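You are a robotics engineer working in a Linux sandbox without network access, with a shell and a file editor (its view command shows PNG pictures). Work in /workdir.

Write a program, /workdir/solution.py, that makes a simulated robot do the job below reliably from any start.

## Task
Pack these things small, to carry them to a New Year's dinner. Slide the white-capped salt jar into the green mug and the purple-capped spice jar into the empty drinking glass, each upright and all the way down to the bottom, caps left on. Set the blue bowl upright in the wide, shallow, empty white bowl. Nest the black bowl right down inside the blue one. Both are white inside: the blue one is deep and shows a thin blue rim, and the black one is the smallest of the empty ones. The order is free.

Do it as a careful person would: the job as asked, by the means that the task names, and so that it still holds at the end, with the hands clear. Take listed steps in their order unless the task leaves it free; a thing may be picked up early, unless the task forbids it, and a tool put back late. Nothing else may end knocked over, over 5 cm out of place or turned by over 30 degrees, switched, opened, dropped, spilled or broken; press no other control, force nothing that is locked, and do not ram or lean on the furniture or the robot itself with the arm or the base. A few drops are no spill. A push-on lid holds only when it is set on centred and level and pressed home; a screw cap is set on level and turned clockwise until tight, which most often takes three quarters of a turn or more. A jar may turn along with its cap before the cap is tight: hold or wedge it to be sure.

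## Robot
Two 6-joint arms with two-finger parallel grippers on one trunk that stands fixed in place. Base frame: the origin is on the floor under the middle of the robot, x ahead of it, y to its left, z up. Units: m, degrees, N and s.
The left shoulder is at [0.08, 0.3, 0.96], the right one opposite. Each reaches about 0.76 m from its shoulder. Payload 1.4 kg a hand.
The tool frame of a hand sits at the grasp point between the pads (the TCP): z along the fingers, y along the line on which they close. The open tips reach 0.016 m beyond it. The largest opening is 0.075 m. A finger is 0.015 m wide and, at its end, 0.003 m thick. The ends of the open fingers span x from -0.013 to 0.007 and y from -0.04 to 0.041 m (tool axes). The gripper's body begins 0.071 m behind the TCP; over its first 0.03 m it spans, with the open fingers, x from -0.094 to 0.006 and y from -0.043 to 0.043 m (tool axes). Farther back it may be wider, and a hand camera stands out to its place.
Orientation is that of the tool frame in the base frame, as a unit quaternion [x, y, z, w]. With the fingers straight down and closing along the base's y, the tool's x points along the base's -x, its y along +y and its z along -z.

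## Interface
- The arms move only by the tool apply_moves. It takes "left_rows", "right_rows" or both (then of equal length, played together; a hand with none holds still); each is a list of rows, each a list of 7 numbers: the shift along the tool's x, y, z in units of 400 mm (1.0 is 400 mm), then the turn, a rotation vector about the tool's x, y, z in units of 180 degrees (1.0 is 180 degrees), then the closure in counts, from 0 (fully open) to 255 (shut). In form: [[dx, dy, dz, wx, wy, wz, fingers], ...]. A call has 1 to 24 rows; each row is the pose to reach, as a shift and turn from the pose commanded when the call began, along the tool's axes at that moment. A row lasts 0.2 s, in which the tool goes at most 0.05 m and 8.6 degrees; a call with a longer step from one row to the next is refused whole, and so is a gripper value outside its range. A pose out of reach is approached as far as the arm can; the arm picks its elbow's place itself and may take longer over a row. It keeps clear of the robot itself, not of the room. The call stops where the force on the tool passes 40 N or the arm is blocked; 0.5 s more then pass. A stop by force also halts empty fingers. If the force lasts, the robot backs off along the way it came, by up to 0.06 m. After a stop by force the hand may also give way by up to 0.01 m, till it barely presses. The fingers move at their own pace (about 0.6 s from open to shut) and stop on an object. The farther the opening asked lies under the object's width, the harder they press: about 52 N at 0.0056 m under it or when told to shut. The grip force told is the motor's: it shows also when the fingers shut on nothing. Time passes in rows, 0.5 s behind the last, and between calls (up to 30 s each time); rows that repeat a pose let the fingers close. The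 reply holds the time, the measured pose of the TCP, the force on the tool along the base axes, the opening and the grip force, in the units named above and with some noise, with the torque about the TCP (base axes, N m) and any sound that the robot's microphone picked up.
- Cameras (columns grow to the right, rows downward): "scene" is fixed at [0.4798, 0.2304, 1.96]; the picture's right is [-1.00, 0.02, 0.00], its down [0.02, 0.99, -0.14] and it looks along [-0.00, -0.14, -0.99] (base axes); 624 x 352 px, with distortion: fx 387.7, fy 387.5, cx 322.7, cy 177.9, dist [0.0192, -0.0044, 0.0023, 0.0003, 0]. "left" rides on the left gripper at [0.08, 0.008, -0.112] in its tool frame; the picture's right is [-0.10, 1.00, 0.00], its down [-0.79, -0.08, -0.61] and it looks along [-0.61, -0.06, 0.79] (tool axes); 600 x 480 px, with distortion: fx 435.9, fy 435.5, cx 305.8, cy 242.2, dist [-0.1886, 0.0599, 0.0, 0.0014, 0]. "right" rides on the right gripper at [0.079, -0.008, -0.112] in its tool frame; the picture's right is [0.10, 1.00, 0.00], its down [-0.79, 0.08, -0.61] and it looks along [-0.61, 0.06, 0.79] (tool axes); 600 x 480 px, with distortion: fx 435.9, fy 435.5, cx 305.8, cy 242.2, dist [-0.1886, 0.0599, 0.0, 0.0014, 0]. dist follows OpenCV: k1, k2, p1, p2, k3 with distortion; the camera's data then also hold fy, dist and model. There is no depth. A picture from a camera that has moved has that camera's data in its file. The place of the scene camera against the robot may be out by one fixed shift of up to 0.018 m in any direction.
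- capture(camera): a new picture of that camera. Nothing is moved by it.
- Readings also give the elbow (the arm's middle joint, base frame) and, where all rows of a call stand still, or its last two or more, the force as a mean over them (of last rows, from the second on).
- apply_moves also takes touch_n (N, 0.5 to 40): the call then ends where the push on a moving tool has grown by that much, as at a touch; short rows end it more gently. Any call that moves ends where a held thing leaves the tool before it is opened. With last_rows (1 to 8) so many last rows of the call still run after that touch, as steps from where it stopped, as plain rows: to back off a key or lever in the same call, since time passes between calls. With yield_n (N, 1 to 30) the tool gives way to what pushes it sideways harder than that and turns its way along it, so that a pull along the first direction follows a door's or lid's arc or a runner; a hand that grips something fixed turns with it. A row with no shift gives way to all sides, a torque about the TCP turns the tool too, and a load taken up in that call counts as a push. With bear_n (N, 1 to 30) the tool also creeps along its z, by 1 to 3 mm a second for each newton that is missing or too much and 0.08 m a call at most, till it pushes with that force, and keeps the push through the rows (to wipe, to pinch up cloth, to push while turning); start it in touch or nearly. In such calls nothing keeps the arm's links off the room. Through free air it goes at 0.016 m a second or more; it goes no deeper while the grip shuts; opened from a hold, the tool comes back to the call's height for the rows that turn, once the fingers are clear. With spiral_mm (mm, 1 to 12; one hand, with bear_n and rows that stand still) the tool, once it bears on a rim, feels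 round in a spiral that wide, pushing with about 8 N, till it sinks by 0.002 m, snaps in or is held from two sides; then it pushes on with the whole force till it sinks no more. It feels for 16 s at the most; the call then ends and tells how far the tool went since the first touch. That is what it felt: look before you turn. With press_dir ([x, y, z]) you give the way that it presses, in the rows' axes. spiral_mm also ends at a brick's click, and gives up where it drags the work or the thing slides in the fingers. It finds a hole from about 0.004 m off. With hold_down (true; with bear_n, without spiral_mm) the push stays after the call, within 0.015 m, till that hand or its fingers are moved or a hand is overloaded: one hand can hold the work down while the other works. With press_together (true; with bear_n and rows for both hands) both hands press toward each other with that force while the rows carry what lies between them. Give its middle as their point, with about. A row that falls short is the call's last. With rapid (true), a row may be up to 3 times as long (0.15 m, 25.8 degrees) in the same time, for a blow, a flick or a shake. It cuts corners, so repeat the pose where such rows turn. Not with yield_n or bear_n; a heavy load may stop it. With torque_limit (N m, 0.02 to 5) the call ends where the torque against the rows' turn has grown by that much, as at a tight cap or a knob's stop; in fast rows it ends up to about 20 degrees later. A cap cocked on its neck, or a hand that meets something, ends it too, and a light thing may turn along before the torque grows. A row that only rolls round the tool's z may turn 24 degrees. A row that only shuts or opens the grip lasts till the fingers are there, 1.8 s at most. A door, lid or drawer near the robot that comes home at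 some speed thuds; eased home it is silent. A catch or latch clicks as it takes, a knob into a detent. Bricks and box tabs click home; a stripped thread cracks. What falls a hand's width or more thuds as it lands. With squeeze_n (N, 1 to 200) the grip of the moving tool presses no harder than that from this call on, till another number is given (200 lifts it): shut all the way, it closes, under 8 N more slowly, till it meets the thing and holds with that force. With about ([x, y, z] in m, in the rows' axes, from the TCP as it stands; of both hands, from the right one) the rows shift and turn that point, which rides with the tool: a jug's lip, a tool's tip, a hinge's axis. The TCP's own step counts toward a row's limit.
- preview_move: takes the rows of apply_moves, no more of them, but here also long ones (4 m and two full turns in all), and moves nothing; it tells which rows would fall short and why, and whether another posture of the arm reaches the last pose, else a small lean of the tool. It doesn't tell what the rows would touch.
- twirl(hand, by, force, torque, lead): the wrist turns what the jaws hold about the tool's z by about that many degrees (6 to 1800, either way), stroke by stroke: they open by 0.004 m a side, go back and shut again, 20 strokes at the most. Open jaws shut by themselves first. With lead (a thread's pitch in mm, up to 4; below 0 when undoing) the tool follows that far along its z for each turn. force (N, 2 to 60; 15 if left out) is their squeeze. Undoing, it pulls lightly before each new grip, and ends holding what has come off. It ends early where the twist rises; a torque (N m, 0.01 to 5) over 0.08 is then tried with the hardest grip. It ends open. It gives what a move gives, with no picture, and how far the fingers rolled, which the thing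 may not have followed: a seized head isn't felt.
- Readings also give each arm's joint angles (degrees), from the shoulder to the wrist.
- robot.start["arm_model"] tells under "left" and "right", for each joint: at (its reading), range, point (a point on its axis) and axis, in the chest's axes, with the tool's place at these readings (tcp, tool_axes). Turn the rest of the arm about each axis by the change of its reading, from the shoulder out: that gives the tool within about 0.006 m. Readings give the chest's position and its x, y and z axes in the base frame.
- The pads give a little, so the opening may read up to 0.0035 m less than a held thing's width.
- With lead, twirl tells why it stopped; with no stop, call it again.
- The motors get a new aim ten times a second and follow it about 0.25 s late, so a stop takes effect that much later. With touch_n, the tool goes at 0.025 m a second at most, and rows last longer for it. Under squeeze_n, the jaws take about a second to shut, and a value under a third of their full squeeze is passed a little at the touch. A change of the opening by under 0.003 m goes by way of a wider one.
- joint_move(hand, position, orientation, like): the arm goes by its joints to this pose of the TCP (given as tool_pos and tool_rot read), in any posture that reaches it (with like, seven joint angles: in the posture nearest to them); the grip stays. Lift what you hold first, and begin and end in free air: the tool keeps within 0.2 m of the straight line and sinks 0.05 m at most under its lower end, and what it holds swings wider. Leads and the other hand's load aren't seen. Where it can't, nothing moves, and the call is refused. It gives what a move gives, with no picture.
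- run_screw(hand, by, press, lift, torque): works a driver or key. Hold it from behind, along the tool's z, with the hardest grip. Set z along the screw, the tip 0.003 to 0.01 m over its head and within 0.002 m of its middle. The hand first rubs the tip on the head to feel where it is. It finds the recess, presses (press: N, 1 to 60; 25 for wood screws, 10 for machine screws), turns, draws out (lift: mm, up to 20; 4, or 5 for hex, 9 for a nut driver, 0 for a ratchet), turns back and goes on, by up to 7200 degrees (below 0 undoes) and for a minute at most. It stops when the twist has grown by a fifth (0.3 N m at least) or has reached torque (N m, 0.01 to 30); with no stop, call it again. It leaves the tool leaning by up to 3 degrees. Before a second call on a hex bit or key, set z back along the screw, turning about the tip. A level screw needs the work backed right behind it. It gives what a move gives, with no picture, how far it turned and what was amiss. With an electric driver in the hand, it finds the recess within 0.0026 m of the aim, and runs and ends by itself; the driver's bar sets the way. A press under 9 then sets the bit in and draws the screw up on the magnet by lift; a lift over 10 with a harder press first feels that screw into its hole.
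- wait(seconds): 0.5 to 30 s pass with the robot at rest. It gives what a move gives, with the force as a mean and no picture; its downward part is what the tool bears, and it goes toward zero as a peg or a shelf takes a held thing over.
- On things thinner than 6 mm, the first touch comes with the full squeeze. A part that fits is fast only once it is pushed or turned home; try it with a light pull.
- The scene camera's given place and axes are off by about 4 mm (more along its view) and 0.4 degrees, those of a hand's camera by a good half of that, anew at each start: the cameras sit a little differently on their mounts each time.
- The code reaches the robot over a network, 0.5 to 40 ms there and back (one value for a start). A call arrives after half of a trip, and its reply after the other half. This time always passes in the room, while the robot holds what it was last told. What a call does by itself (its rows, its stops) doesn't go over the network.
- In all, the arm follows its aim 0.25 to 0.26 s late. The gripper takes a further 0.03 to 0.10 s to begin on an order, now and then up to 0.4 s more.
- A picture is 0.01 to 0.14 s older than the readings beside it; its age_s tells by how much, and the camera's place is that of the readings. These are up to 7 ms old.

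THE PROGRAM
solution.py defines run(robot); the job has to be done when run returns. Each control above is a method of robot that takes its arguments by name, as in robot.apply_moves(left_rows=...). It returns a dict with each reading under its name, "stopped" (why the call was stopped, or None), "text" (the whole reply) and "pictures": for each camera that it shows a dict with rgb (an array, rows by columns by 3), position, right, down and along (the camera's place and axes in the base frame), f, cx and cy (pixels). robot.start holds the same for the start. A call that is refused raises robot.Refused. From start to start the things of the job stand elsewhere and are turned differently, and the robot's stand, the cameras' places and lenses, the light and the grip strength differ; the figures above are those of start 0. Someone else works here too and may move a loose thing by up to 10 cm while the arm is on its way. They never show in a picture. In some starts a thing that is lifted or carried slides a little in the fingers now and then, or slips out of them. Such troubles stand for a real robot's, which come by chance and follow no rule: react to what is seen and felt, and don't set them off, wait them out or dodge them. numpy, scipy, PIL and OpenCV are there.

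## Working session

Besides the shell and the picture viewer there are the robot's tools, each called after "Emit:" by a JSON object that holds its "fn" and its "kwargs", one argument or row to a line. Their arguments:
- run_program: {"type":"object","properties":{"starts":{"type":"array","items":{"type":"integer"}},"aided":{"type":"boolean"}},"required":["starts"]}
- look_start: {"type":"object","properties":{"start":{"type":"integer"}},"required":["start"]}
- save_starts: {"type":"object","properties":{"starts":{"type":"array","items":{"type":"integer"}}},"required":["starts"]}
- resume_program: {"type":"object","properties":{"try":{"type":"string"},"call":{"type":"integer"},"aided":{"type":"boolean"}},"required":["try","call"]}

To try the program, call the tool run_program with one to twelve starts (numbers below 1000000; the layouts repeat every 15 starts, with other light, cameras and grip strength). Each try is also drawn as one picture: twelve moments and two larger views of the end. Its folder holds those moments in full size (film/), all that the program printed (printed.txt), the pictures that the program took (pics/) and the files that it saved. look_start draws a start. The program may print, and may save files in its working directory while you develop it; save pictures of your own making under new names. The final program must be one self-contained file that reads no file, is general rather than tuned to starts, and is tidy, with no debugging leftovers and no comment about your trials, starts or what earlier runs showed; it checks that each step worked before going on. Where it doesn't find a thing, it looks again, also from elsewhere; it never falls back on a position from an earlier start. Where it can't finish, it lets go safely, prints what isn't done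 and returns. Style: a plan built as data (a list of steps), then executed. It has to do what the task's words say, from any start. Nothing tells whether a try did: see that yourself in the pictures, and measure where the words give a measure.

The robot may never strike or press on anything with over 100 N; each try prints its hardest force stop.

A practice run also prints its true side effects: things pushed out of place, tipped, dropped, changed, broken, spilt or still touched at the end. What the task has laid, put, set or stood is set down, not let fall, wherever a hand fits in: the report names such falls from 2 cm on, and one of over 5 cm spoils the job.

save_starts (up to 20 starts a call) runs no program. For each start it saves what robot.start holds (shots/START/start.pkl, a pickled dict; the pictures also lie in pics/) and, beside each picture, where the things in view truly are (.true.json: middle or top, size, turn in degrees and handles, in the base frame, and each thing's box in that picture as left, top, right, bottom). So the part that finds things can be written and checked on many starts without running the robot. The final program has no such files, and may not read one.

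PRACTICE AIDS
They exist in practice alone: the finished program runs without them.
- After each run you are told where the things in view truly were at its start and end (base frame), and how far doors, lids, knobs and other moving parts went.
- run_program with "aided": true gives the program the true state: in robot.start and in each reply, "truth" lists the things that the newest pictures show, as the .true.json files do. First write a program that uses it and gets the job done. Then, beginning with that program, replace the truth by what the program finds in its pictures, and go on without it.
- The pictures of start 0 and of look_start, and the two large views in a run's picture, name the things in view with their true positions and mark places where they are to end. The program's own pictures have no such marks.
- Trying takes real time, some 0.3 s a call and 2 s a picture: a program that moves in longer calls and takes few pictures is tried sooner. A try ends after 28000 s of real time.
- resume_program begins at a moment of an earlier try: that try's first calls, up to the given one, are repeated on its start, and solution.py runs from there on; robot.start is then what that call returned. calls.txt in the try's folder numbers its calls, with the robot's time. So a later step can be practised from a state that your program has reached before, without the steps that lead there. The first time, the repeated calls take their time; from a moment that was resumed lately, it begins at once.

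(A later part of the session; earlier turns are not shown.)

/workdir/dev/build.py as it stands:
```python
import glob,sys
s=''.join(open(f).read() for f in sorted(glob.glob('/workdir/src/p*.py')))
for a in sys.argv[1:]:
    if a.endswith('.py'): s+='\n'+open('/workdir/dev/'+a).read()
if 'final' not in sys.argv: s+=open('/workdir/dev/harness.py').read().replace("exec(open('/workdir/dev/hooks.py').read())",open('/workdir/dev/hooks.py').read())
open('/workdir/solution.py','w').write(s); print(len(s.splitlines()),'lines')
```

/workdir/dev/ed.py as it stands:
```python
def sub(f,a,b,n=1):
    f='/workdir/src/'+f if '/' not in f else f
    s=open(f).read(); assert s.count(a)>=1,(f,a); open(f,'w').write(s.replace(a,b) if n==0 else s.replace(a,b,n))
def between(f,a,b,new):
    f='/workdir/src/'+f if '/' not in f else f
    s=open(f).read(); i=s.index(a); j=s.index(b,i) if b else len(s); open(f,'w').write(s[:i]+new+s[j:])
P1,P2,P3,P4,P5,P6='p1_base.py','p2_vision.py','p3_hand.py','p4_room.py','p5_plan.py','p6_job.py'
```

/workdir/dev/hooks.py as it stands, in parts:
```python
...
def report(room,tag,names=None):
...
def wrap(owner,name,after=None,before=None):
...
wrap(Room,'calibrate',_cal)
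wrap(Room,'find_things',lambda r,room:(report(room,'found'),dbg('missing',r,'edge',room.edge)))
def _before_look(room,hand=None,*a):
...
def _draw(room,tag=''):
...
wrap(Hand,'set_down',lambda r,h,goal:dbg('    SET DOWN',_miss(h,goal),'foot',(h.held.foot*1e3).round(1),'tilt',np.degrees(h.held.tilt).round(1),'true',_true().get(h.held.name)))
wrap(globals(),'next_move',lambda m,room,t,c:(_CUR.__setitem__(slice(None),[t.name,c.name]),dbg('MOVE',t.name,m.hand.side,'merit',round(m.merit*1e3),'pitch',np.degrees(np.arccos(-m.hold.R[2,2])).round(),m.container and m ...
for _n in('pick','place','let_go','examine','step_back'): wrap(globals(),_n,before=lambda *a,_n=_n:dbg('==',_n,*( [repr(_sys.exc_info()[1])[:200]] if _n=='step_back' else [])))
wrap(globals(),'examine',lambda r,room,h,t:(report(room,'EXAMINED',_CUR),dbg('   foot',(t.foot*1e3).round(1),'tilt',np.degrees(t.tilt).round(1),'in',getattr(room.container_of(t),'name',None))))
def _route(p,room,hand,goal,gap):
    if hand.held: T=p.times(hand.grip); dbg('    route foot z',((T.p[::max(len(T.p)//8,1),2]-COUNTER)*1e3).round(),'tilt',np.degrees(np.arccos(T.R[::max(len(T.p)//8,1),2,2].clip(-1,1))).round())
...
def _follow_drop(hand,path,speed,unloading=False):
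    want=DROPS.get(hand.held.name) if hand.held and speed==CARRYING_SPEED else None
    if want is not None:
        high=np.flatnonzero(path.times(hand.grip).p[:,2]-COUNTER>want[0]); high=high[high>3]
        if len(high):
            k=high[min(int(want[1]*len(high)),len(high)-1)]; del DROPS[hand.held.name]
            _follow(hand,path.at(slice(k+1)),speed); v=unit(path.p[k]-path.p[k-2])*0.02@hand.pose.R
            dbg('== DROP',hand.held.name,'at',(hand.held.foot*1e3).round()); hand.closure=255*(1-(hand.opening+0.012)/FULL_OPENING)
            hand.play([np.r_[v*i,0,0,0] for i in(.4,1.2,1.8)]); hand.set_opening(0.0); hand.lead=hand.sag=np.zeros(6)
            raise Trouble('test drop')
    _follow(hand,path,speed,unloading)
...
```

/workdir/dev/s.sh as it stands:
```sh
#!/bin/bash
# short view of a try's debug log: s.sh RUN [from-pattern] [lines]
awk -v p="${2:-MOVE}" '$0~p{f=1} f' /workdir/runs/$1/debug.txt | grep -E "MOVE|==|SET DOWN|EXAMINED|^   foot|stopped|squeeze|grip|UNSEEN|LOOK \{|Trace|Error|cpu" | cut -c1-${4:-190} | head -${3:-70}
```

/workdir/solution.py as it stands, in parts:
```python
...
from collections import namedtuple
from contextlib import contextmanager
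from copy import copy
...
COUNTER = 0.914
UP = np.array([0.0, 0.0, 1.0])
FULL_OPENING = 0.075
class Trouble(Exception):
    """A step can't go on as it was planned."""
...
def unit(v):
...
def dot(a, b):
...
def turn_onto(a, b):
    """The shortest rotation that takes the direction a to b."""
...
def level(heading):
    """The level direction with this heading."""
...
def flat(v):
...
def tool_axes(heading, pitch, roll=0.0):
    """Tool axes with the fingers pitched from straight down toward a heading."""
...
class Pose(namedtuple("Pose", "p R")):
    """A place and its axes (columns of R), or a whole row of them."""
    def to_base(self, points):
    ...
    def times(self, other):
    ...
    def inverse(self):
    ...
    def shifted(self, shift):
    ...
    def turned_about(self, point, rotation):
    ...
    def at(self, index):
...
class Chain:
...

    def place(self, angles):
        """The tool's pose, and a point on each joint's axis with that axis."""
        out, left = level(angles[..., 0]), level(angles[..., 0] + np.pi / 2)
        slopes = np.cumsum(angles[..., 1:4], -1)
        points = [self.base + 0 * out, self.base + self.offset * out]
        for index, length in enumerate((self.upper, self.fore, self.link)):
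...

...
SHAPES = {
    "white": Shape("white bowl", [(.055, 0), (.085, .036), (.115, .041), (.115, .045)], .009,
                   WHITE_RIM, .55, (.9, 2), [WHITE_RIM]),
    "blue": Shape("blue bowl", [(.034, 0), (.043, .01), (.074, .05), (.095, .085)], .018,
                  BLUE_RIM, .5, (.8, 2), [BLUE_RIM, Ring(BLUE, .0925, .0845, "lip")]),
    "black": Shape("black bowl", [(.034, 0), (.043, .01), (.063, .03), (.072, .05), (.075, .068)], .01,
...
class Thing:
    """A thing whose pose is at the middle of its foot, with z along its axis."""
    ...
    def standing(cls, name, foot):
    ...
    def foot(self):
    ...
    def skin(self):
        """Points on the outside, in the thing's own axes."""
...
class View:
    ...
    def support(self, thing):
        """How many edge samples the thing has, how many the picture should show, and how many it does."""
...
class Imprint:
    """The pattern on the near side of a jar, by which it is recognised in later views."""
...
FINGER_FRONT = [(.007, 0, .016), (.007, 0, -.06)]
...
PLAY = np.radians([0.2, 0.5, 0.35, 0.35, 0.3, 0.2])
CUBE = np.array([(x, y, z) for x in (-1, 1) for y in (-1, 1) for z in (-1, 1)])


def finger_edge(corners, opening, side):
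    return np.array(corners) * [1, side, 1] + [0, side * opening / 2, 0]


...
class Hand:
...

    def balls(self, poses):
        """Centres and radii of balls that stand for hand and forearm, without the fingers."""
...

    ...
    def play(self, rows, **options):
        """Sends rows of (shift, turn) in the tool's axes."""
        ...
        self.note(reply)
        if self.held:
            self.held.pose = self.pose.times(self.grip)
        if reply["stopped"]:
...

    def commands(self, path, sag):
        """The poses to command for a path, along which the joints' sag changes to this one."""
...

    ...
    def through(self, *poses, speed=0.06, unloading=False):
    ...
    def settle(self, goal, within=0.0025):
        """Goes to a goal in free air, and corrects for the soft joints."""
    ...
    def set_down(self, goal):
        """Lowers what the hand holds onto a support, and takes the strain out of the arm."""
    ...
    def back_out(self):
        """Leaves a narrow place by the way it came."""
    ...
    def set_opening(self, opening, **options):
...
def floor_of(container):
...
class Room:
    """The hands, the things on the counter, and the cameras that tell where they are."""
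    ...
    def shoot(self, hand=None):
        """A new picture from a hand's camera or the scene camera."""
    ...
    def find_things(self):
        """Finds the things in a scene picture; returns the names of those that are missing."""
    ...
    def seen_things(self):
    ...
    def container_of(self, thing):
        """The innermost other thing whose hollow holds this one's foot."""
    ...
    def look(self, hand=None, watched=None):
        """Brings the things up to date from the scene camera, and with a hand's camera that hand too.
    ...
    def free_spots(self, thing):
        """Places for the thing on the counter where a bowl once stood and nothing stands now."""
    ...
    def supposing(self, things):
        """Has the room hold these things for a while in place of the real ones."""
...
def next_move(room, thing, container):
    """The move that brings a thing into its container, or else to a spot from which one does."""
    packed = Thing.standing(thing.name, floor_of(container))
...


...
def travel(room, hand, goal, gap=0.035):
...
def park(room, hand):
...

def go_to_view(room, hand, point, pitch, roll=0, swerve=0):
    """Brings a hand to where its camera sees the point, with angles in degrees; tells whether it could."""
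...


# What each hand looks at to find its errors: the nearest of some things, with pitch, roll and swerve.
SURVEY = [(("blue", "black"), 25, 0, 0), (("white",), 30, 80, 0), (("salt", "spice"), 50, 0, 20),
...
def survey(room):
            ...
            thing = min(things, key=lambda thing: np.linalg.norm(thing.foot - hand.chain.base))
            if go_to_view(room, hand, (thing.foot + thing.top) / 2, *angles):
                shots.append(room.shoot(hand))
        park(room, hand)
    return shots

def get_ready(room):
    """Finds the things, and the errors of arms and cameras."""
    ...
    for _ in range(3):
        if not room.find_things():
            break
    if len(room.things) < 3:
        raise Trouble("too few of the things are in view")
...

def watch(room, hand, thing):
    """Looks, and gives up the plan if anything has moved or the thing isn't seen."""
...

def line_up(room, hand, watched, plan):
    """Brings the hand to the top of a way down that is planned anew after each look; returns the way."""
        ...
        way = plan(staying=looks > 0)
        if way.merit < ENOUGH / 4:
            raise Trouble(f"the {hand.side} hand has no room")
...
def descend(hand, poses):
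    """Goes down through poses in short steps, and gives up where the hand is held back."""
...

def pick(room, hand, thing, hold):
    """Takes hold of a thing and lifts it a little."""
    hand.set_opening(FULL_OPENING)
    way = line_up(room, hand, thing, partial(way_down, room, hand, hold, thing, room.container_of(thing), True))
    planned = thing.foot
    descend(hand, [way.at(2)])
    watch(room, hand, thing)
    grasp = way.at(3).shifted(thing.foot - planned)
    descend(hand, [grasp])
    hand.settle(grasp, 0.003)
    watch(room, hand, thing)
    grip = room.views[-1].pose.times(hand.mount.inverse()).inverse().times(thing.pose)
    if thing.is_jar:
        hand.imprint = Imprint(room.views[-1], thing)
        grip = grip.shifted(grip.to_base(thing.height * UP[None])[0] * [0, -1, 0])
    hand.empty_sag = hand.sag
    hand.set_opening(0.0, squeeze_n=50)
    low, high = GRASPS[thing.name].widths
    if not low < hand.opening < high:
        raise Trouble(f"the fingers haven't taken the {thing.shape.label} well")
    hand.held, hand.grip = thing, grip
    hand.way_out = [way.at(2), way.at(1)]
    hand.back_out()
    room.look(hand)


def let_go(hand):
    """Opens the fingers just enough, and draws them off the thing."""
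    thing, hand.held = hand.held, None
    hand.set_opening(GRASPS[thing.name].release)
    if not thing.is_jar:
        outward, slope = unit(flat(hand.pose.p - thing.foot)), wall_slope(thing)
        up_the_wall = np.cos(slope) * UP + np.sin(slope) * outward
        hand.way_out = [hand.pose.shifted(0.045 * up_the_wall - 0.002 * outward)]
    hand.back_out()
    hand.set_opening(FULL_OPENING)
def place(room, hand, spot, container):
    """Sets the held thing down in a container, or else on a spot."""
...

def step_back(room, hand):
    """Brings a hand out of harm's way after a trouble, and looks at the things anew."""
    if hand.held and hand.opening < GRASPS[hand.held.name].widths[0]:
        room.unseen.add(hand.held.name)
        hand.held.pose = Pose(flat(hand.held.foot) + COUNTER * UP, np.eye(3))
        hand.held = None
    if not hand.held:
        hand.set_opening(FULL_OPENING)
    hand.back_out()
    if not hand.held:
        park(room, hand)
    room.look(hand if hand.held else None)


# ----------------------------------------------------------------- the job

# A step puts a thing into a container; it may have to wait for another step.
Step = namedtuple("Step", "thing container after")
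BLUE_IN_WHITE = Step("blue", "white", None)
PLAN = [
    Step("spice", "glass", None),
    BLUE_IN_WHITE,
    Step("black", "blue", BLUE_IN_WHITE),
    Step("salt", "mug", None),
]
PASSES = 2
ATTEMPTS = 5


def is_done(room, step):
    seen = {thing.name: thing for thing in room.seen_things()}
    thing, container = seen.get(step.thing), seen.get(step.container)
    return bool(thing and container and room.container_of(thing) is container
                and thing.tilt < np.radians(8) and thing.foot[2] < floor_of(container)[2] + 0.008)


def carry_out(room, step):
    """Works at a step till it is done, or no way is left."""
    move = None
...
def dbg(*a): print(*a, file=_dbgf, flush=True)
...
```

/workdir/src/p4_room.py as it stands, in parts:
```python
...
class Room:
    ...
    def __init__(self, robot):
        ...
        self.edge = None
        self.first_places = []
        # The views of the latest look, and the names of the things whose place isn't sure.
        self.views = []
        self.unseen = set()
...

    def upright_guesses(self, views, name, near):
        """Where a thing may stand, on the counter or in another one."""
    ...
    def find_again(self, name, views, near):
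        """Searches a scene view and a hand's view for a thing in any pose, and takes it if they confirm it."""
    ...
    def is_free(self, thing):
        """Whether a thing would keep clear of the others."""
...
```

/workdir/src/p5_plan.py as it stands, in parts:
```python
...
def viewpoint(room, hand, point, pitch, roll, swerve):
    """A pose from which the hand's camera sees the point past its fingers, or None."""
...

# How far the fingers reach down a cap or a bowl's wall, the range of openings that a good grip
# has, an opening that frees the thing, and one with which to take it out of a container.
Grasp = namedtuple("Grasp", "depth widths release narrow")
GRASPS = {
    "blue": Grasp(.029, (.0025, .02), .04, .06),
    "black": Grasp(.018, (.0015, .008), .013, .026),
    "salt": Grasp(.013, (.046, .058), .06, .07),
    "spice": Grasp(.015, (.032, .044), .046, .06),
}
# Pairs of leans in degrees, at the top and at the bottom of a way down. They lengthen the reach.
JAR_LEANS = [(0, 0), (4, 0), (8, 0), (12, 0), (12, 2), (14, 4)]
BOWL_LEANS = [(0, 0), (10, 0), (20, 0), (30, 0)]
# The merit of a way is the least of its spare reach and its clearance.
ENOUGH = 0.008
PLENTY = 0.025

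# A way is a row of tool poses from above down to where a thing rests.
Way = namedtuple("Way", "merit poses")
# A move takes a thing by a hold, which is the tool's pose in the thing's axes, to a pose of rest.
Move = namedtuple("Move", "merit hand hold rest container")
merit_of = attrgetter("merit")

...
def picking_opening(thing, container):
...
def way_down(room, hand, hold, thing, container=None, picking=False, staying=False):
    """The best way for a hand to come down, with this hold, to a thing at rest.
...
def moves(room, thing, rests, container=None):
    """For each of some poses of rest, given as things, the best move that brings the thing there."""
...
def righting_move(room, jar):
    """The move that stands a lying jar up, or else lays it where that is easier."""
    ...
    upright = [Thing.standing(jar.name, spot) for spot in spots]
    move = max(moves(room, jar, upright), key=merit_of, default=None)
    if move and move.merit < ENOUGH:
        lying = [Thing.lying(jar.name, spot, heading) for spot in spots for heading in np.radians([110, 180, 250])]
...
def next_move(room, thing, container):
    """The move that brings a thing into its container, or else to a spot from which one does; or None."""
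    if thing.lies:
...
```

```bash
cd /workdir && python3 - <<'EOF'
exec(open('dev/ed.py').read())
between(P5,"# How far the fingers reach down a cap","# Pairs of leans","")
sub(P3,'''def finger_edge(corners''','''# How far the fingers reach down a cap or a bowl's wall, the range of openings that a good grip
# has, an opening that frees the thing, and one with which to take it out of a container.
Grasp = namedtuple("Grasp", "depth widths release narrow")
GRASPS = {
    "blue": Grasp(.029, (.0025, .02), .04, .06),
    "black": Grasp(.018, (.0015, .008), .013, .026),
    "salt": Grasp(.013, (.046, .058), .06, .07),
    "spice": Grasp(.015, (.032, .044), .046, .06),
}


def finger_edge(corners''')
sub(P3,'''for z in (-1, 1)])


# How far the fingers''','''for z in (-1, 1)])

# How far the fingers''')
between(P3,'''        if self.held:
            self.held.pose = self.pose.times(self.grip)''','    def commands','''        stop, thing = reply["stopped"], self.held
        if thing:
            thing.pose = self.pose.times(self.grip)
            if self.opening < GRASPS[thing.name].widths[0] or "left the tool" in str(stop):
                stop = f"the {thing.shape.label} has slipped out"
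                thing.pose, self.held = Pose(flat(thing.foot) + COUNTER * UP, np.eye(3)), None
                self.way_out = self.way_out or [self.drawn_back()]
        if stop:
            self.lead = self.sag = np.zeros(6)
            raise Trouble(f"{self.side} arm: {stop}")

''')
sub(P3,'''    def balls(self, poses):''','''    def drawn_back(self):
        """A pose a little above the present one and nearer to the shoulder."""
        return self.pose.shifted(0.035 * UP - 0.015 * level(self.bearing(self.pose.p)))

    def balls(self, poses):''')
sub(P5,"ENOUGH = 0.008\n","TIGHT = 0.003\nENOUGH = 0.008\n")
open('src/p5_plan.py','a').write('''

def helpful_pull(room, thing, container):
    """The hand that gives a thing a way by pulling the empty white bowl toward itself, or None."""
    bowl = room.things.get("white")
    if bowl not in room.seen_things() or room.contents(bowl):
        return None
    options = []
    for hand in room.hands:
        moved = Thing.standing(bowl.name, bowl.foot - PULL * level(hand.bearing(bowl.foot)))
        if room.is_free(moved) and moved.foot[0] > room.edge + 0.075:
            with room.supposing([moved]):
                options.append((next_move(room, thing, container).merit, hand))
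    merit, hand = max(options, key=lambda option: option[0], default=(0, None))
    return hand if merit >= TIGHT else None
''')
sub(P5,"PLENTY = 0.025\n","PLENTY = 0.025\n# How far the white bowl may be pulled out of the way.\nPULL = 0.037\n")
sub(P5,"    move = max(moves(room, jar, upright), key=merit_of, default=None)\n    if move and move.merit < ENOUGH:","    move = max(moves(room, jar, upright), key=merit_of, default=NO_MOVE)\n    if move.merit < ENOUGH:")
sub(P5,'merit_of = attrgetter','NO_MOVE = Move(0.0, None, None, None, None)\nmerit_of = attrgetter')
sub(P5,"from which one does; or None.","from which one does.")
sub(P4,'''    def upright_guesses''','''    def contents(self, container):
        return [thing for thing in self.seen_things() if self.container_of(thing) is container]

    def upright_guesses''')

between(P6,'def go_to_view','# What each hand looks at','''def step_back(room, hand):
    """Brings a hand out of a narrow place after a trouble, and parks it if it is empty."""
    for _ in range(4):
        try:
            if not hand.held:
                hand.set_opening(min(hand.opening + 0.015, FULL_OPENING))
            hand.back_out()
            if not hand.held:
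                park(room, hand)
                hand.set_opening(FULL_OPENING)
            return
        except Trouble:
            hand.way_out = [hand.drawn_back()]
    raise Trouble(f"the {hand.side} arm doesn't get free")


@contextmanager
def guarded(room, hand):
    """Ends what the hand does at a trouble, and has it step back."""
    try:
        yield
    except Trouble as trouble:
        print(trouble)
        step_back(room, hand)


def go_to_view(room, hand, point, pitch, roll=0, swerve=0):
    """Brings a hand to where its camera sees the point, with angles in degrees; tells whether it could."""
    pose = viewpoint(room, hand, point, *np.radians([pitch, hand.outward * roll, hand.outward * swerve]))
    if pose:
        with guarded(room, hand):
            travel(room, hand, pose)
            hand.play(np.zeros((2, 6)))
            return True
    return False


''')
sub(P6,"(thing.foot + thing.top) / 2, *angles","thing.middle, *angles")
sub(P6,'''                shots.append(room.shoot(hand))
        park(room, hand)''','''                shots.append(room.shoot(hand))
        step_back(room, hand)''')
sub(P6,'''        if not room.find_things():
            break''','''        room.find_things()
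        if not room.unseen:
            break''')
between(P6,'def watch(','def line_up','''def lookouts(last):
    """Points to look at, with pitch, roll and swerve: a thing's last place, if any, and then the whole counter."""
    if last:
        yield from [(last.middle, 48 if last.is_jar else 40, 0, 0), (last.middle, 30, 0, 30)]
    for aside in (0.0, 0.3, -0.3):
        yield np.array([0.6, aside, COUNTER + 0.04]), 35, 0, 0


def seek(room, name):
    """Looks for a thing from above and through the hands' cameras till its pose is sure."""
    above = room.shoot().view
    for point, *angles in lookouts(room.things.get(name)):
        for hand in sorted(room.hands, key=lambda hand: np.linalg.norm(point - hand.chain.base)):
            if name in room.unseen and go_to_view(room, hand, point, *angles):
                room.look(hand)
                room.find_again(name, [above, room.views[1]], point)
                step_back(room, hand)


def watch(room, hand, thing):
    """Looks, and gives up the plan if anything has moved or the watched thing isn't at its place."""
    for name in room.look(hand, thing):
        raise Trouble(f"the {SHAPES[name].label} has moved")
    if thing and thing.name in room.unseen:
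        room.find_again(thing.name, room.views, thing.foot)
        raise Trouble(f"the {thing.shape.label} isn't at its place")


''')
sub(P6,"if way.merit < ENOUGH / 4:","if way.merit < TIGHT / 3:")
between(P6,'def pick(','def let_go','''def pick(room, hand, thing, hold):
    """Takes hold of a thing and lifts it a little."""
    container = room.container_of(thing)
    way = line_up(room, hand, thing, partial(way_down, room, hand, hold, thing, container, True))
    relative = thing.pose.inverse().times(way.at(3))
    hand.set_opening(picking_opening(thing, container))
    descend(hand, [way.at(2)])
    watch(room, hand, thing)
    grasp = thing.pose.times(relative)
    descend(hand, [grasp])
    hand.settle(grasp, 0.003)
    watch(room, hand, thing)
    grip = room.views[-1].pose.times(hand.mount.inverse()).inverse().times(thing.pose)
    if thing.is_jar:
        hand.imprint = Imprint(room.views[-1], thing)
        grip = between_pads(grip)
    hand.empty_sag = hand.sag
    hand.set_opening(0.0, squeeze_n=50)
    low, high = GRASPS[thing.name].widths
    if not low < hand.opening < high:
        raise Trouble(f"the fingers haven't taken the {thing.shape.label} well")
    hand.held, hand.grip = thing, grip
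    hand.way_out = [way.at(2), way.at(1)]
    hand.back_out()
    room.look(hand)


def between_pads(grip):
    """A jar's pose in tool axes once the closing fingers have centred it."""
    axis = grip.R[:, 2]
    gripped = grip.p - axis * dot(axis, grip.p)
    return grip.turned_about(gripped, turn_onto(axis, unit(axis * [1, 0, 1]))).shifted(gripped * [0, -1, 0])


''')
between(P6,'def place(',None,'''def place(room, hand, rest, container):
    """Sets the held thing down in a container, or else on the counter in the pose of rest."""
    thing = hand.held

    def plan(staying=False):
        if container:
            rest.pose = Pose(floor_of(container), np.eye(3))
        elif not room.is_free(rest):
            raise Trouble(f"the place for the {thing.shape.label} is taken")
        return way_down(room, hand, hand.grip.inverse(), rest, container, staying=staying)

    way = line_up(room, hand, container, plan)
    descend(hand, [way.at(1), way.at(2), way.at(3).shifted(0.012 * UP)])
    hand.set_down(way.at(3))
    thing.pose = Pose(flat(thing.foot) + rest.foot[2] * UP, rest.pose.R)
    let_go(hand)


def put_aside(room, hand):
    """Sets the held thing down on the free spot that the hand reaches best."""
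    rests = [Thing.standing(hand.held.name, spot) for spot in room.free_spots(hand.held)]
    if rests:
        place(room, hand, max(rests, key=lambda rest: way_down(room, hand, hand.grip.inverse(), rest).merit), None)


def give_up(room, hand):
    """Lowers the held thing onto whatever is under it, and lets it go."""
    thing, start = hand.held, hand.pose
    height = thing.pose.to_base(thing.skin())[:, 2].min() - COUNTER
    with suppress(Trouble):
        hand.play(np.linspace(0, 1, 9)[1:, None] * np.r_[-height * start.R[2], 0, 0, 0], touch_n=8)
    hand.way_out = [start]
    if hand.held:
        let_go(hand)


def transfer(room, thing, move):
    """Makes a move, and ends with the hand empty and parked whatever comes of it."""
    hand = move.hand
    with guarded(room, hand):
        pick(room, hand, thing, move.hold)
    to_goal = partial(place, rest=move.rest, container=move.container)
    for action in [to_goal] * 3 + [put_aside] * 2 + [give_up]:
        if hand.held:
            with guarded(room, hand):
                action(room, hand)
    room.unseen.add(thing.name)
    step_back(room, hand)


def pull(room, hand, bowl):
    """Draws the white bowl a little toward the hand's shoulder, with the open fingers inside it."""
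    bearing = hand.bearing(bowl.foot)
    axes = tool_axes(bearing, np.radians(25))

    def tips_at(toward, height=0.027):
        return Pose(bowl.foot - toward * level(bearing) + height * UP - axes @ FINGER_FRONT[0], axes)

    with guarded(room, hand):
        travel(room, hand, tips_at(0.025, 0.09), 0.02)
        watch(room, hand, bowl)
        descend(hand, [tips_at(0.025)])
        hand.settle(tips_at(0.025))
        hand.way_out = [tips_at(0.04 + PULL), tips_at(0.04 + PULL, 0.09)]
        hand.through(tips_at(0.055 + PULL), speed=0.025)
        hand.back_out()
        bowl.pose = bowl.pose.shifted(-PULL * level(bearing))
    room.unseen.add(bowl.name)
    step_back(room, hand)
    seek(room, bowl.name)


# ----------------------------------------------------------------- the job

# A step puts a thing into a container; it may have to wait for another step.
Step = namedtuple("Step", "thing container after")
BLUE_IN_WHITE = Step("blue", "white", None)
PLAN = [
    Step("spice", "glass", None),
    BLUE_IN_WHITE,
    Step("black", "blue", BLUE_IN_WHITE),
    Step("salt", "mug", None),
]
PASSES = 3
ATTEMPTS = 5


def things_of(room, step):
    """The step's thing and container, which are sought if need be; None for one that isn't found."""
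    for name in (step.container, step.thing):
        if name in room.unseen:
            seek(room, name)
    return [None if name in room.unseen else room.things[name] for name in (step.thing, step.container)]


def is_done(room, step):
    thing, container = things_of(room, step)
    return bool(thing and container and room.container_of(thing) is container
                and thing.tilt < np.radians(8) and thing.foot[2] < floor_of(container)[2] + 0.008)


def carry_out(room, step):
    """Works at a step till it is done, or no way is left."""
    for _ in range(ATTEMPTS):
        if is_done(room, step) or {step.thing, step.container} & room.unseen:
            return
        thing, container = things_of(room, step)
        if set(room.contents(container)) - {thing}:
            return
        move = next_move(room, thing, container)
        if move.merit >= TIGHT:
            transfer(room, thing, move)
            room.look()
        elif not room.pulled and (hand := helpful_pull(room, thing, container)):
            room.pulled = True
            pull(room, hand, room.things["white"])
        else:
            return


def run(robot):
    room = Room(robot)
    open_steps = PLAN
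    try:
        get_ready(room)
        for step in PLAN * PASSES:
            if not step.after or is_done(room, step.after):
                carry_out(room, step)
        open_steps = [step for step in PLAN if not is_done(room, step)]
    except Trouble as trouble:
        print(f"Giving up: {trouble}")
    for step in open_steps:
        print(f"Not done: the {SHAPES[step.thing].label} isn't seen in the {SHAPES[step.container].label}.")
''')
sub(P4,"        self.first_places = []\n","        self.first_places = []\n        self.pulled = False\n")
sub(P1,"from contextlib import contextmanager","from contextlib import contextmanager, suppress")
H='/workdir/dev/hooks.py'
sub(H,"dbg('missing',r,'edge'","dbg('missing',room.unseen,'edge'")
sub(H,"dbg('MOVE',t.name,m.hand.side,'merit',round(m.merit*1e3),'pitch',np.degrees(np.arccos(-m.hold.R[2,2])).round(),m.container and m.container.name,m.foot)","dbg('MOVE',t.name,m.hand and (m.hand.side,'merit',round(m.merit*1e3),'pitch',round(float(np.degrees(np.arctan2(m.hold.R[0,2],-m.hold.R[2,2])))),m.container and m.container.name,m.rest.foot,m.rest.axis))")
between(H,"for _n in('pick'","def _route",'''for _n in('pick','place','let_go','put_aside','give_up','pull','seek'): wrap(globals(),_n,before=lambda *a,_n=_n,**k:dbg('==',_n,a[1] if _n=='seek' else ''))
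_print=print
def print(*a,**k):
    _print(*a,**k)
    if 'file' not in k: _print('== TROUBLE',*a,file=_dbgf,flush=True)
def _again(r,room,name,views,near):
    t=room.things.get(name); report(room,'EXAMINED',[name]); keep=room.views; room.views=views; _draw(room,'f'); room.views=keep
    dbg('   foot',name,'UNSEEN' if name in room.unseen else '',t and ((t.foot*1e3).round(1),'tilt',round(float(np.degrees(t.tilt)),1),'in',getattr(room.container_of(t),'name',None),[f'{s.found}/{s.shown}' for v in views for s in [v.support(t)]]))
wrap(Room,'find_again',_again)
''')
sub(H,"hand.play([np.r_[v*i,0,0,0] for i in(.4,1.2,1.8)]); hand.set_opening(0.0); hand.lead=hand.sag=np.zeros(6)\n            raise Trouble('test drop')","hand.play([np.r_[v*i,0,0,0] for i in(.4,1.2,1.8)]); hand.set_opening(0.0); hand.set_opening(0.0)\n            raise Trouble('test drop')")
EOF
python3 dev/build.py && python3 -m pyflakes solution.py 2>/dev/null | head; python3 -c "
import ast;ast.parse(open('/workdir/solution.py').read())"; cat dev/fake2.py | head -50
```

```text
2053 lines
"""Stand-in with perfect kinematics; pictures are the start's. Catches crashes and row-limit errors."""
exec(open('/workdir/dev/common.py').read())
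import os,runpy
class Fake:
    replay=1
    class Refused(Exception): pass
    def __init__(s,n):
        s.start=shot(n); s.d=dict(s.start); s.H={a:Hand(Stub(s.start),a) for a in('left','right')}
    def apply_moves(s,left_rows=None,right_rows=None,**kw):
        d=dict(s.d)
        for a,rows in(('left',left_rows),('right',right_rows)):
            if not rows: continue
            P0=Pose(np.array(d[a+'_tool_pos']),Rotation.from_quat(d[a+'_tool_rot']).as_matrix()); assert len(rows)<=24,len(rows); last=P0
            for r in rows:
                r=np.array(r); P=P0.times(Pose(r[:3]*0.4,turn(r[3:6]*np.pi))); tw=last.twist_to(P); last=P
                assert np.linalg.norm(tw[:3])<=0.05 and np.degrees(np.linalg.norm(tw[3:]))<=8.6,tw
                if s.H[a].spare(P)<0: print('SHORT',a,P.p,s.H[a].spare(P))
            d[a+'_tool_pos']=list(P.p); d[a+'_tool_rot']=list(Rotation.from_matrix(P.R).as_quat()); d[a+'_grip_width']=0.075*(1-r[6]/255)
        s.d=d; return dict(d)
    def capture(s,camera): return dict(s.d)
    def wait(s,seconds): return dict(s.d)
os.chdir('/tmp')
for n in sys.argv[1:]: runpy.run_path('/workdir/solution.py')['run'](Fake(int(n)))
```

Emit:
{"fn": "run_program", "kwargs": {
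  "starts": [14,15,2,25],
  "aided": true
}}

```text
start 14: the program ran to its end; ended at 420 s after 288 calls; force stops 0; side effects: none; picture: runs/016_start14/film.png
truly, at the start (base frame, m): coarse salt jar middle [0.715, -0.24, 0.954], turned -90.0 degrees; mug middle [0.779, -0.088, 0.961], turned 159.0 degrees; garlic powder jar middle [0.758, 0.042, 0.957], turned 146.0 degrees; tumbler middle [0.685, 0.19, 0.96], turned -153.0 degrees; noodle bowl middle [0.541, -0.241, 0.956], turned 76.0 degrees; pasta bowl middle [0.58, 0.01, 0.936], turned -90.0 degrees; cereal bowl middle [0.536, 0.362, 0.948], turned -73.0 degrees; top drawer middle [0.678, -0.299, 0.784], slid to 0.0 (shut 0.0, open 0.475); pan cupboard door middle [0.479, 0.191, 0.513], turned to 0.0 degrees (shut 0.0, open 108.0); coarse salt cap middle [0.715, -0.24, 0.989], turned -90.0 degrees; second drawer middle [0.678, -0.299, 0.639], slid to 0.0 (shut 0.0, open 0.475)
truly, at the end (base frame, m): coarse salt jar middle [0.805, -0.091, 0.961], turned -81.0 degrees; mug middle [0.783, -0.087, 0.961], turned 160.0 degrees; garlic powder jar middle [0.758, 0.042, 0.957], turned 146.0 degrees; tumbler middle [0.685, 0.19, 0.96], turned -153.0 degrees; noodle bowl middle [0.58, 0.012, 0.963], turned 99.0 degrees; pasta bowl middle [0.58, 0.01, 0.936], turned -90.0 degrees; cereal bowl middle [0.58, 0.011, 0.973], turned -109.0 degrees
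truly, parts that move: top drawer slides from 0 (shut) to 475 (open) mm: 0 at the start, 0 to 0 on the way, 0 at the end; pan cupboard door turns from 0 (shut) to 108 (open) degrees: 0 at the start, 0 to 0 on the way, 0 at the end; second drawer slides from 0 (shut) to 475 (open) mm: 0 at the start, 0 to 0 on the way, 0 at the end; pepper mill crank turns from 0 (shut) to 360 (open) degrees: 0 at the start, 0 to 0 on the way, 0 at the end; rear left burner knob turns from 0 (shut) to 150 (open) degrees: 0 at the start, 0 to 0 on the way, 0 at the end; oven mode dial turns from 0 (shut) to 270 (open) degrees: 0 at the start, 0 to 0 on the way, 0 at the end; front left burner knob turns from 0 (shut) to 150 (open) degrees: 0 at the start, 0 to 0 on the way, 0 at the end
the right arm finds no clear way
the black bowl isn't at its place
Not done: the spice jar isn't seen in the drinking glass.

start 15: the program ran to its end; ended at 413 s after 303 calls; force stops 0; side effects: none; picture: runs/016_start15/film.png
truly, at the start (base frame, m): coarse salt jar middle [0.665, -0.14, 0.954], turned -90.0 degrees; mug middle [0.7, 0.095, 0.961], turned -161.0 degrees; garlic powder jar middle [0.665, 0.231, 0.957], turned -162.0 degrees; tumbler middle [0.645, 0.337, 0.96], turned -78.0 degrees; noodle bowl middle [0.505, -0.168, 0.956], turned -72.0 degrees; pasta bowl middle [0.489, 0.086, 0.936], turned -180.0 degrees; cereal bowl middle [0.487, 0.357, 0.948], turned -95.0 degrees; oven mode dial middle [0.367, -0.58, 0.812], turned to 0.0 degrees (shut 0.0, open 270.0); top drawer middle [0.628, -0.199, 0.784], slid to 0.0 (shut 0.0, open 0.475); garlic powder cap middle [0.665, 0.231, 0.995], turned -162.0 degrees; pan cupboard door middle [0.429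, 0.291, 0.513], turned to 0.0 degrees (shut 0.0, open 108.0); teaspoon middle [0.545, -0.591, 0.921], turned -90.0 degrees; coarse salt cap middle [0.665, -0.14, 0.989], turned -90.0 degrees; second drawer middle [0.628, -0.199, 0.639], slid to 0.0 (shut 0.0, open 0.475); black pepper jar middle [0.725, -0.215, 0.957], turned -70.0 degrees; rear left burner knob middle [0.719, -0.443, 0.925], turned to 0.0 degrees (shut 0.0, open 150.0)
truly, at the end (base frame, m): coarse salt jar middle [0.722, 0.1, 0.961], turned -99.0 degrees; mug middle [0.702, 0.097, 0.961], turned -163.0 degrees; garlic powder jar middle [0.653, 0.336, 0.969], turned -144.0 degrees; tumbler middle [0.645, 0.337, 0.96], turned -78.0 degrees; noodle bowl middle [0.487, 0.089, 0.963], turned -44.0 degrees; pasta bowl middle [0.489, 0.086, 0.936], turned -180.0 degrees; cereal bowl middle [0.488, 0.089, 0.973], turned -134.0 degrees; oven mode dial middle [0.367, -0.58, 0.812], turned to 0.0 degrees (shut 0.0, open 270.0); teaspoon middle [0.545, -0.591, 0.921], turned -90.0 degrees
truly, parts that move: oven mode dial turns from 0 (shut) to 270 (open) degrees: 0 at the start, 0 to 0 on the way, 0 at the end; top drawer slides from 0 (shut) to 475 (open) mm: 0 at the start, 0 to 0 on the way, 0 at the end; pan cupboard door turns from 0 (shut) to 108 (open) degrees: 0 at the start, 0 to 0 on the way, 0 at the end; second drawer slides from 0 (shut) to 475 (open) mm: 0 at the start, 0 to 0 on the way, 0 at the end; rear left burner knob turns from 0 (shut) to 150 (open) degrees: 0 at the start, 0 to 0 on the way, 0 at the end; pepper mill crank turns from 0 (shut) to 360 (open) degrees: 0 at the start, 0 to 0 on the way, 0 at the end; kitchen scale tare button slides from 0 (shut) to 2 (open) mm: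 -0 at the start, -0 to -0 on the way, -0 at the end; front left burner knob turns from 0 (shut) to 150 (open) degrees: 0 at the start, 0 to 0 on the way, 0 at the end

start 2: the program ran to its end; ended at 336 s after 246 calls; force stops 0; side effects: none; picture: runs/016_start2/film.png
truly, at the start (base frame, m): coarse salt jar middle [0.665, -0.29, 0.954], turned -90.0 degrees; mug middle [0.714, -0.156, 0.961], turned -159.0 degrees; garlic powder jar middle [0.704, 0.131, 0.957], turned -4.0 degrees; tumbler middle [0.635, 0.268, 0.96], turned -2.0 degrees; noodle bowl middle [0.52, -0.37, 0.956], turned 89.0 degrees; pasta bowl middle [0.497, -0.101, 0.936], turned -84.0 degrees; cereal bowl middle [0.469, 0.215, 0.948], turned 168.0 degrees; top drawer middle [0.628, -0.349, 0.784], slid to 0.0 (shut 0.0, open 0.475); coarse salt cap middle [0.665, -0.29, 0.989], turned -90.0 degrees; second drawer middle [0.628, -0.349, 0.639], slid to 0.0 (shut 0.0, open 0.475); pan cupboard door middle [0.429, 0.141, 0.513], turned to 0.0 degrees (shut 0.0, open 108.0); black pepper jar middle [0.725, -0.365, 0.957], turned -70.0 degrees; black pepper cap middle [0.725, -0.365, 0.995], turned -70.0 degrees; garlic powder cap middle [0.704, 0.131, 0.995], turned -4.0 degrees
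truly, at the end (base frame, m): coarse salt jar middle [0.738, -0.147, 0.961], turned -63.0 degrees; mug middle [0.718, -0.153, 0.961], turned -163.0 degrees; garlic powder jar middle [0.633, 0.266, 0.969], turned -30.0 degrees; tumbler middle [0.635, 0.268, 0.96], turned -2.0 degrees; noodle bowl middle [0.498, -0.101, 0.963], turned 121.0 degrees; pasta bowl middle [0.497, -0.101, 0.936], turned -84.0 degrees; cereal bowl middle [0.499, -0.101, 0.973], turned 135.0 degrees
truly, parts that move: top drawer slides from 0 (shut) to 475 (open) mm: 0 at the start, 0 to 0 on the way, 0 at the end; second drawer slides from 0 (shut) to 475 (open) mm: 0 at the start, 0 to 0 on the way, 0 at the end; pan cupboard door turns from 0 (shut) to 108 (open) degrees: 0 at the start, 0 to 0 on the way, 0 at the end; rear left burner knob turns from 0 (shut) to 150 (open) degrees: 0 at the start, 0 to 0 on the way, 0 at the end; pepper mill crank turns from 0 (shut) to 360 (open) degrees: 0 at the start, 0 to 0 on the way, 0 at the end; kitchen scale tare button slides from 0 (shut) to 2 (open) mm: -0 at the start, -0 to -0 on the way, -0 at the end; oven mode dial turns from 0 (shut) to 270 (open) degrees: 0 at the start, 0 to 0 on the way, 0 at the end; front left burner knob turns from 0 (shut) to 150 (open) degrees: 0 at the start, 0 to 0 on the way, 0 at the end

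start 25: the program ran to its end; ended at 339 s after 248 calls; force stops 0; side effects: none; picture: runs/016_start25/film.png
truly, at the start (base frame, m): coarse salt jar middle [0.665, -0.29, 0.954], turned -90.0 degrees; mug middle [0.733, -0.082, 0.961], turned -140.0 degrees; garlic powder jar middle [0.682, 0.142, 0.957], turned 171.0 degrees; tumbler middle [0.631, 0.275, 0.96], turned -4.0 degrees; noodle bowl middle [0.501, -0.382, 0.956], turned -83.0 degrees; pasta bowl middle [0.502, -0.07, 0.936], turned -82.0 degrees; cereal bowl middle [0.48, 0.21, 0.948], turned 109.0 degrees; top drawer middle [0.628, -0.349, 0.784], slid to 0.0 (shut 0.0, open 0.475); coarse salt cap middle [0.665, -0.29, 0.989], turned -90.0 degrees; second drawer middle [0.628, -0.349, 0.639], slid to 0.0 (shut 0.0, open 0.475); garlic powder cap middle [0.682, 0.142, 0.995], turned 171.0 degrees; pan cupboard door middle [0.429, 0.141, 0.513], turned to 0.0 degrees (shut 0.0, open 108.0); black pepper jar middle [0.725, -0.365, 0.957], turned -70.0 degrees; black pepper cap middle [0.725, -0.365, 0.995], turned -70.0 degrees
truly, at the end (base frame, m): coarse salt jar middle [0.753, -0.066, 0.961], turned -58.0 degrees; mug middle [0.735, -0.081, 0.961], turned -141.0 degrees; garlic powder jar middle [0.63, 0.275, 0.969], turned 130.0 degrees; tumbler middle [0.631, 0.275, 0.96], turned -4.0 degrees; noodle bowl middle [0.501, -0.07, 0.963], turned -44.0 degrees; pasta bowl middle [0.502, -0.07, 0.936], turned -82.0 degrees; cereal bowl middle [0.502, -0.073, 0.972], turned 57.0 degrees
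truly, parts that move: top drawer slides from 0 (shut) to 475 (open) mm: 0 at the start, 0 to 0 on the way, 0 at the end; second drawer slides from 0 (shut) to 475 (open) mm: 0 at the start, 0 to 0 on the way, 0 at the end; pan cupboard door turns from 0 (shut) to 108 (open) degrees: 0 at the start, 0 to 0 on the way, 0 at the end; rear left burner knob turns from 0 (shut) to 150 (open) degrees: 0 at the start, 0 to 0 on the way, 0 at the end; pepper mill crank turns from 0 (shut) to 360 (open) degrees: 0 at the start, 0 to 0 on the way, 0 at the end; kitchen scale tare button slides from 0 (shut) to 2 (open) mm: -0 at the start, -0 to -0 on the way, -0 at the end; oven mode dial turns from 0 (shut) to 270 (open) degrees: 0 at the start, 0 to 0 on the way, 0 at the end; dial turns from 0 (shut) to 355 (open) degrees: 0 at the start, 0 to 0 on the way, 0 at the end
```

```bash
cd /workdir
bash dev/s.sh 016_start14 MOVE 90 170; sed -n 1,22p runs/016_start14/debug.txt | grep -v '#' | cut -c1-200; grep -A16 calibrated runs/016_start14/debug.txt | cut -c1-220
```

```text
MOVE spice ('left', 'merit', -1, 'pitch', 75, 'glass', array([0.69, 0.2 , 0.93]), array([0., 0., 1.]))
MOVE spice ('left', 'merit', 0, 'pitch', 81, 'glass', array([0.69, 0.2 , 0.93]), array([0., 0., 1.]))
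MOVE spice ('left', 'merit', 6, 'pitch', 75, 'glass', array([0.69, 0.2 , 0.93]), array([0., 0., 1.]))
== pull 
== TROUBLE the right arm finds no clear way
== seek white
LOOK  UNSEEN {'white'} hand [-0.5  0.5  0.1] spice[ 3.6  6.8 -0.1] glass[ 3.3  7.4 -0.4]
EXAMINED white[3.3 5.1 1.3]
   foot white  (array([583.3,  15. , 914.8]), 'tilt', 0.1, 'in', None, ['90/90', '128/139'])
MOVE spice ('left', 'merit', 0, 'pitch', 81, 'glass', array([0.69, 0.2 , 0.93]), array([0., 0., 1.]))
MOVE blue ('right', 'merit', 25, 'pitch', 31, 'white', array([0.58, 0.02, 0.92]), array([0., 0., 1.]))
== pick 
  #78 r n2 t120 d[0. 0. 0.] p[ 455.6 -245.7  982.8] F[-1.1, -0.3, 2.8] w11.5 g49.2 {'squeeze_n': 50}  
LOOK   hand [-0.4 -0.8 -1.2] grip [-3.  -4.8  0.6] [3.1 0.7 0.4] score 0.59 white[4.2 5.6 0.9] blue[4.1 4.9 2. ]tilt3.9/4
== place 
LOOK   hand [ 0.2 -0.9  0.1] grip [-0.  0.  0.] [-0. -0.  0.] score 0.54 white[4.5 5.1 0.9] blue[4.9 4.8 2.1]tilt0.9/2
LOOK   hand [-0.   0.7 -1. ] grip [ 0. -0.  0.] [ 0.  0. -0.] score 0.58 white[3.7 6.  0.8] blue[4.5 5.9 2. ]tilt0.4/1
    SET DOWN [-0.4 -0.   3.8] [-0.3  0.1  0.1] sag [-0.2  0.   0.2  0.2  0.3 -0.5] foot [584.3  16.3 919.9] tilt 0.3 true (array([0.58, 0.01, 0.96]), 0)
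== let_go 
LOOK  UNSEEN {'blue'} white[3.9 5.9 0.8] blue[4.3 4.3 2.8]
== seek blue
LOOK  UNSEEN {'blue'} hand [-0.5  0.5  0.6] white[3.4 4.8 0.7] blue[4.3 4.3 2.8]
EXAMINED blue[2.5 6.2 0.6]
   foot blue  (array([582.3,  18.3, 921.1]), 'tilt', 0.2, 'in', 'white', ['55/86', '196/203'])
MOVE black ('left', 'merit', 23, 'pitch', 9, 'blue', array([0.58, 0.02, 0.94]), array([0., 0., 1.]))
== pick 
LOOK  UNSEEN {'black'} hand [-0.2  0.3  0.2] blue[3.1 7.5 0.5] black[-59.2  50.1  -0.1]
EXAMINED black[0.4 6.8 0.7]
   foot black  (array([597.3, 324.8, 914.7]), 'tilt', 0.1, 'in', None, ['41/49', '189/192'])
== TROUBLE the black bowl isn't at its place
LOOK  UNSEEN {'black'} blue[3.2 7.3 0.5] black[0.4 6.8 0.7]
== seek black
LOOK  UNSEEN {'black'} hand [-0.6 -0.1  0.6] blue[2.7 6.5 0.5] black[0.4 6.8 0.7]
EXAMINED black[1.9 7.7 0.1]
   foot black  (array([598.9, 325.9, 914.1]), 'tilt', 0.2, 'in', None, ['50/74', '206/207'])
MOVE black ('left', 'merit', 23, 'pitch', 9, 'blue', array([0.58, 0.02, 0.94]), array([0., 0., 1.]))
== pick 
  #157 l n2 t220 d[0. 0. 0.] p[586.4 249.9 984.5] F[-0.5, -1.1, 1.6] w4.3 g50.0 {'squeeze_n': 50}  
LOOK   hand [-0.2 -1.  -1. ] grip [  8.1 -12.2   3.3] [ 6.  -0.8 -6.3] score 0.82 blue[2.7 6.8 0.4]tilt0.6/0 black[2.6 7.6 1.4]tilt8.7/9
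== place 
LOOK   hand [-0.4 -0.2 -0.3] grip [0. 0. 0.] [0. 0. 0.] score 0.74 blue[2.7 7.1 0.4]tilt0.7/0 black[3.6 6.4 0.6]tilt3.6/4
LOOK   hand [-0.4 -1.4 -1.1] grip [0. 0. 0.] [ 0. -0.  0.] score 0.71 blue[1.8 7.2 0.4]tilt0.6/0 black[4.8 5.9 1.5]tilt9.9/10
    SET DOWN [-1.3  2.4 -0.1] [ 1.4 -0.1 -0.1] sag [-0.2  0.   0.6 -0.5  0.3  0.1] foot [582.4  15.2 937.7] tilt 1.4 true (array([0.58, 0.01, 0.97]), 1)
== let_go 
LOOK  UNSEEN {'black'} blue[3.1 6.6 0.4]tilt0.6/0 black[ 2.4  4.2 -0.1]tilt0.0/1
== seek black
LOOK  UNSEEN {'black'} hand [0.8 1.2 2.1] blue[3.  6.4 0.4] black[ 2.4  4.2 -0.1]tilt0.0/1
EXAMINED black[2.5 7.1 0.8]tilt0.3/1
   foot black  (array([582.6,  17.9, 939.8]), 'tilt', 0.3, 'in', 'blue', ['72/72', '207/207'])
MOVE salt ('right', 'merit', 4, 'pitch', 66, None, array([ 0.5 , -0.28,  0.91]), array([0., 0., 1.]))
== pick 
  #209 r n2 t299 d[0. 0. 0.] p[ 712.1 -238.6  996. ] F[-0.5, -0.8, 0.5] w51.5 g50.4 {'squeeze_n': 50}  
LOOK   hand [ 0.  -0.7 -0.6] grip [ 1.3 -0.5  0.5] [ 0.3  0.  -0.3] score 0.97 salt[ 4.8  7.4 -0.3]tilt0.6/1 mug[ 6.1  6.7 -0.3]
== place 
LOOK   hand [0.1 1.4 0.3] grip [ 0.  0. -0.] [-0.  0.  0.] score 0.97 salt[7.  7.1 0.6]tilt0.7/1 mug[ 6.   6.6 -0.3]
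LOOK   hand [ 0.2 -0.1  1. ] grip [0. 0. 0.] [ 0.  0. -0.] score 0.97 salt[7.6 7.3 2. ] mug[ 6.   6.8 -0.3]
    SET DOWN [-0.1 -0.2 -1.6] [0.1 1.7 0.1] sag [-0.3 -0.8  0.9 -0.8  0.6  0.2] foot [ 506.9 -280.5  915.7] tilt 1.7 true (array([ 0.5 , -0.29,  0.95]), 2)
== let_go 
LOOK  UNSEEN {'salt'} salt[6.9 8.5 0. ] mug[ 6.   6.8 -0.3]
== seek salt
LOOK  UNSEEN {'salt'} hand [-0.5 -0.8  0.9] salt[6.9 8.5 0. ] mug[ 6.   7.1 -0.3]
EXAMINED salt[6.4 5.7 1.3]
   foot salt  (array([ 506.4, -283.3,  915.3]), 'tilt', 0.0, 'in', None, ['33/34', '77/81'])
MOVE salt ('right', 'merit', 5, 'pitch', 84, 'mug', array([ 0.8 , -0.09,  0.92]), array([0., 0., 1.]))
== pick 
  #255 r n2 t367 d[0. 0. 0.] p[ 493.1 -289.3  992.4] F[-0.6, -0.3, 1.9] w51.1 g49.8 {'squeeze_n': 50}  
LOOK   hand [-0.3  1.2 -0.9] grip [ 0.  0. -0.] [-0. -0. -0.] score 0.99 salt[3.5 5.6 1.8]tilt0.9/1 mug[ 6.1  6.6 -0.2]
== place 
LOOK   hand [ 1.1 -3.5 -1.2] grip [-0.  0.  0.] [-0.  0.  0.] score 0.98 salt[ 2.4  5.8 -0.4]tilt4.5/4 mug[ 5.9  7.  -0.2]
LOOK   hand [0. 0. 0.] grip [ 0. -0.  0.] [-0.  0. -0.] score 0.95 salt[ 0.4  5.3 -2.7]tilt13.7/14 mug[ 6.3  7.  -0.2]
    SET DOWN [-2.4  1.1 -0.3] [-0.   0.5 -0. ] sag [-0.4 -1.   2.9 -2.3  0.5  0.5] foot [807.4 -88.  936.9] tilt 4.5 true (array([ 0.8 , -0.09,  0.98]), 4)
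== let_go 
LOOK  UNSEEN {'salt'} salt[ 2.4  3.  -0.7] mug[ 6.8  6.  -0.2]
== seek salt
LOOK  UNSEEN {'salt'} hand [-0.2 -0.1  1. ] salt[ 2.4  3.  -0.7] mug[6.9 6.9 0. ]
EXAMINED salt[ 3.8  6.1 -0.8]
   foot salt  (array([808.8, -84.9, 920.2]), 'tilt', 0.0, 'in', 'mug', ['28/28', '48/48'])
MOVE spice ('left', 'merit', -1, 'pitch', 78, 'glass', array([0.69, 0.2 , 0.93]), array([0., 0., 1.]))
MOVE spice ('left', 'merit', -1, 'pitch', 78, 'glass', array([0.69, 0.2 , 0.93]), array([0., 0., 1.]))
== TROUBLE Not done: the spice jar isn't seen in the drinking glass.
cpu 107.330818043
       miss [ 1.9 -1.   2.1] [-0.  -0.7 -0.1] sag [-0.   0.  -0.5  0.   0.   0. ]
       miss [-0.7  0.1  3.2] [ 0.  -0.1 -0.1] sag [ 0.   0.  -0.6  0.6  0.   0. ]
found white[ 4.5 16.1  0.6] blue[ 4.2 12.6  0.5] black[ 5.  22.9  0. ] salt[ 5.3 12.7  0. ] spice[ 6.9 17.2  0. ] mug[ 8.2 14.2  0.5] glass[ 6.6 20.7 -0. ]
missing set() edge 0.4530411499264032
calibrated white[3.4 6.1 1.4] blue[5.1 5.5 0.8] black[2.4 5.6 0.3] salt[ 5.3  5.2 -0.5] spice[ 4.   6.8 -0.4] mug[5.3 5.8 0.3] glass[ 3.5  7.1 -0.3]
left joints [ 0.06  0.05  0.67 -0.55  0.79  0.46] base [0.27 3.18 2.11] tip [-1.44 -0.66 -0.38] [ 0.05 -0.06  0.01] mount [  80.39    6.49 -112.85]
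right joints [-0.46  0.69 -0.64  0.42  1.51  1.23] base [1.69 3.66 1.39] tip [-1.15  0.11 -1.09] [-0.46 -0.13  0.01] mount [  79.65   -3.97 -112.4 ]
  l [0.18 0.07 1.57] [-0.14 -0.18  0.02] bla163/199 spi0/1 gla68/81
  l [-0.1   0.11 -0.54] [-0.02 -0.13  0.11] whi89/100 blu68/73 sal16/21 spi6/6 mug142/161 pep7/25
  l [ 0.13  0.2  -0.49] [ 0.19  0.1  -0.1 ] whi42/55 spi81/97 mug128/151 gla29/103
  l [ 0.15 -0.3  -0.03] [ 0.07  0.18 -0.11] whi47/48 blu58/78 sal45/57 spi95/113 mug107/194 gla21/30 pep0/25
  l [-0.64  0.15  0.33] [ 0.04 -0.02  0.07] whi73/93 spi20/40 mug143/160 gla67/106
  l [ 0.28 -0.25 -0.82] [ 0.01 -0.14  0.06] whi137/150 blu107/115 sal1/4 spi23/40 mug100/125 gla47/66
  r [-0.53 -0.69  0.85] [ 0.19 -0.26 -0.18] whi87/88 blu180/193 sal34/34 spi7/15 mug131/142 gla21/35
  r [-0.66  0.24  0.5 ] [-0.02  0.08 -0.23] whi87/94 bla103/104 spi32/32 gla53/80
  r [ 0.69  1.17 -0.46] [0.07 0.02 0.25] whi26/26 blu37/64 sal50/50 mug141/179 pep7/11
  r [ 0.04 -0.35  1.48] [-0.05 -0.1   0.05] whi53/55 blu18/30 sal70/70 spi56/84 mug188/214 gla18/81
  r [ 0.7   0.57 -1.07] [-0.15  0.16  0.08] whi96/96 blu2/13 sal14/16 spi34/54 mug154/162 gla56/72
  r [-0.23 -0.96 -1.3 ] [-0.16  0.03  0.05] whi118/126 bla142/142 spi33/38 mug158/169 gla48/89
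MOVE spice ('left', 'merit', -1, 'pitch', 75, 'glass', array([0.69, 0.2 , 0.93]), array([0., 0., 1.]))
MOVE spice ('left', 'merit', 0, 'pitch', 81, 'glass', array([0.69, 0.2 , 0.93]), array([0., 0., 1.]))
```

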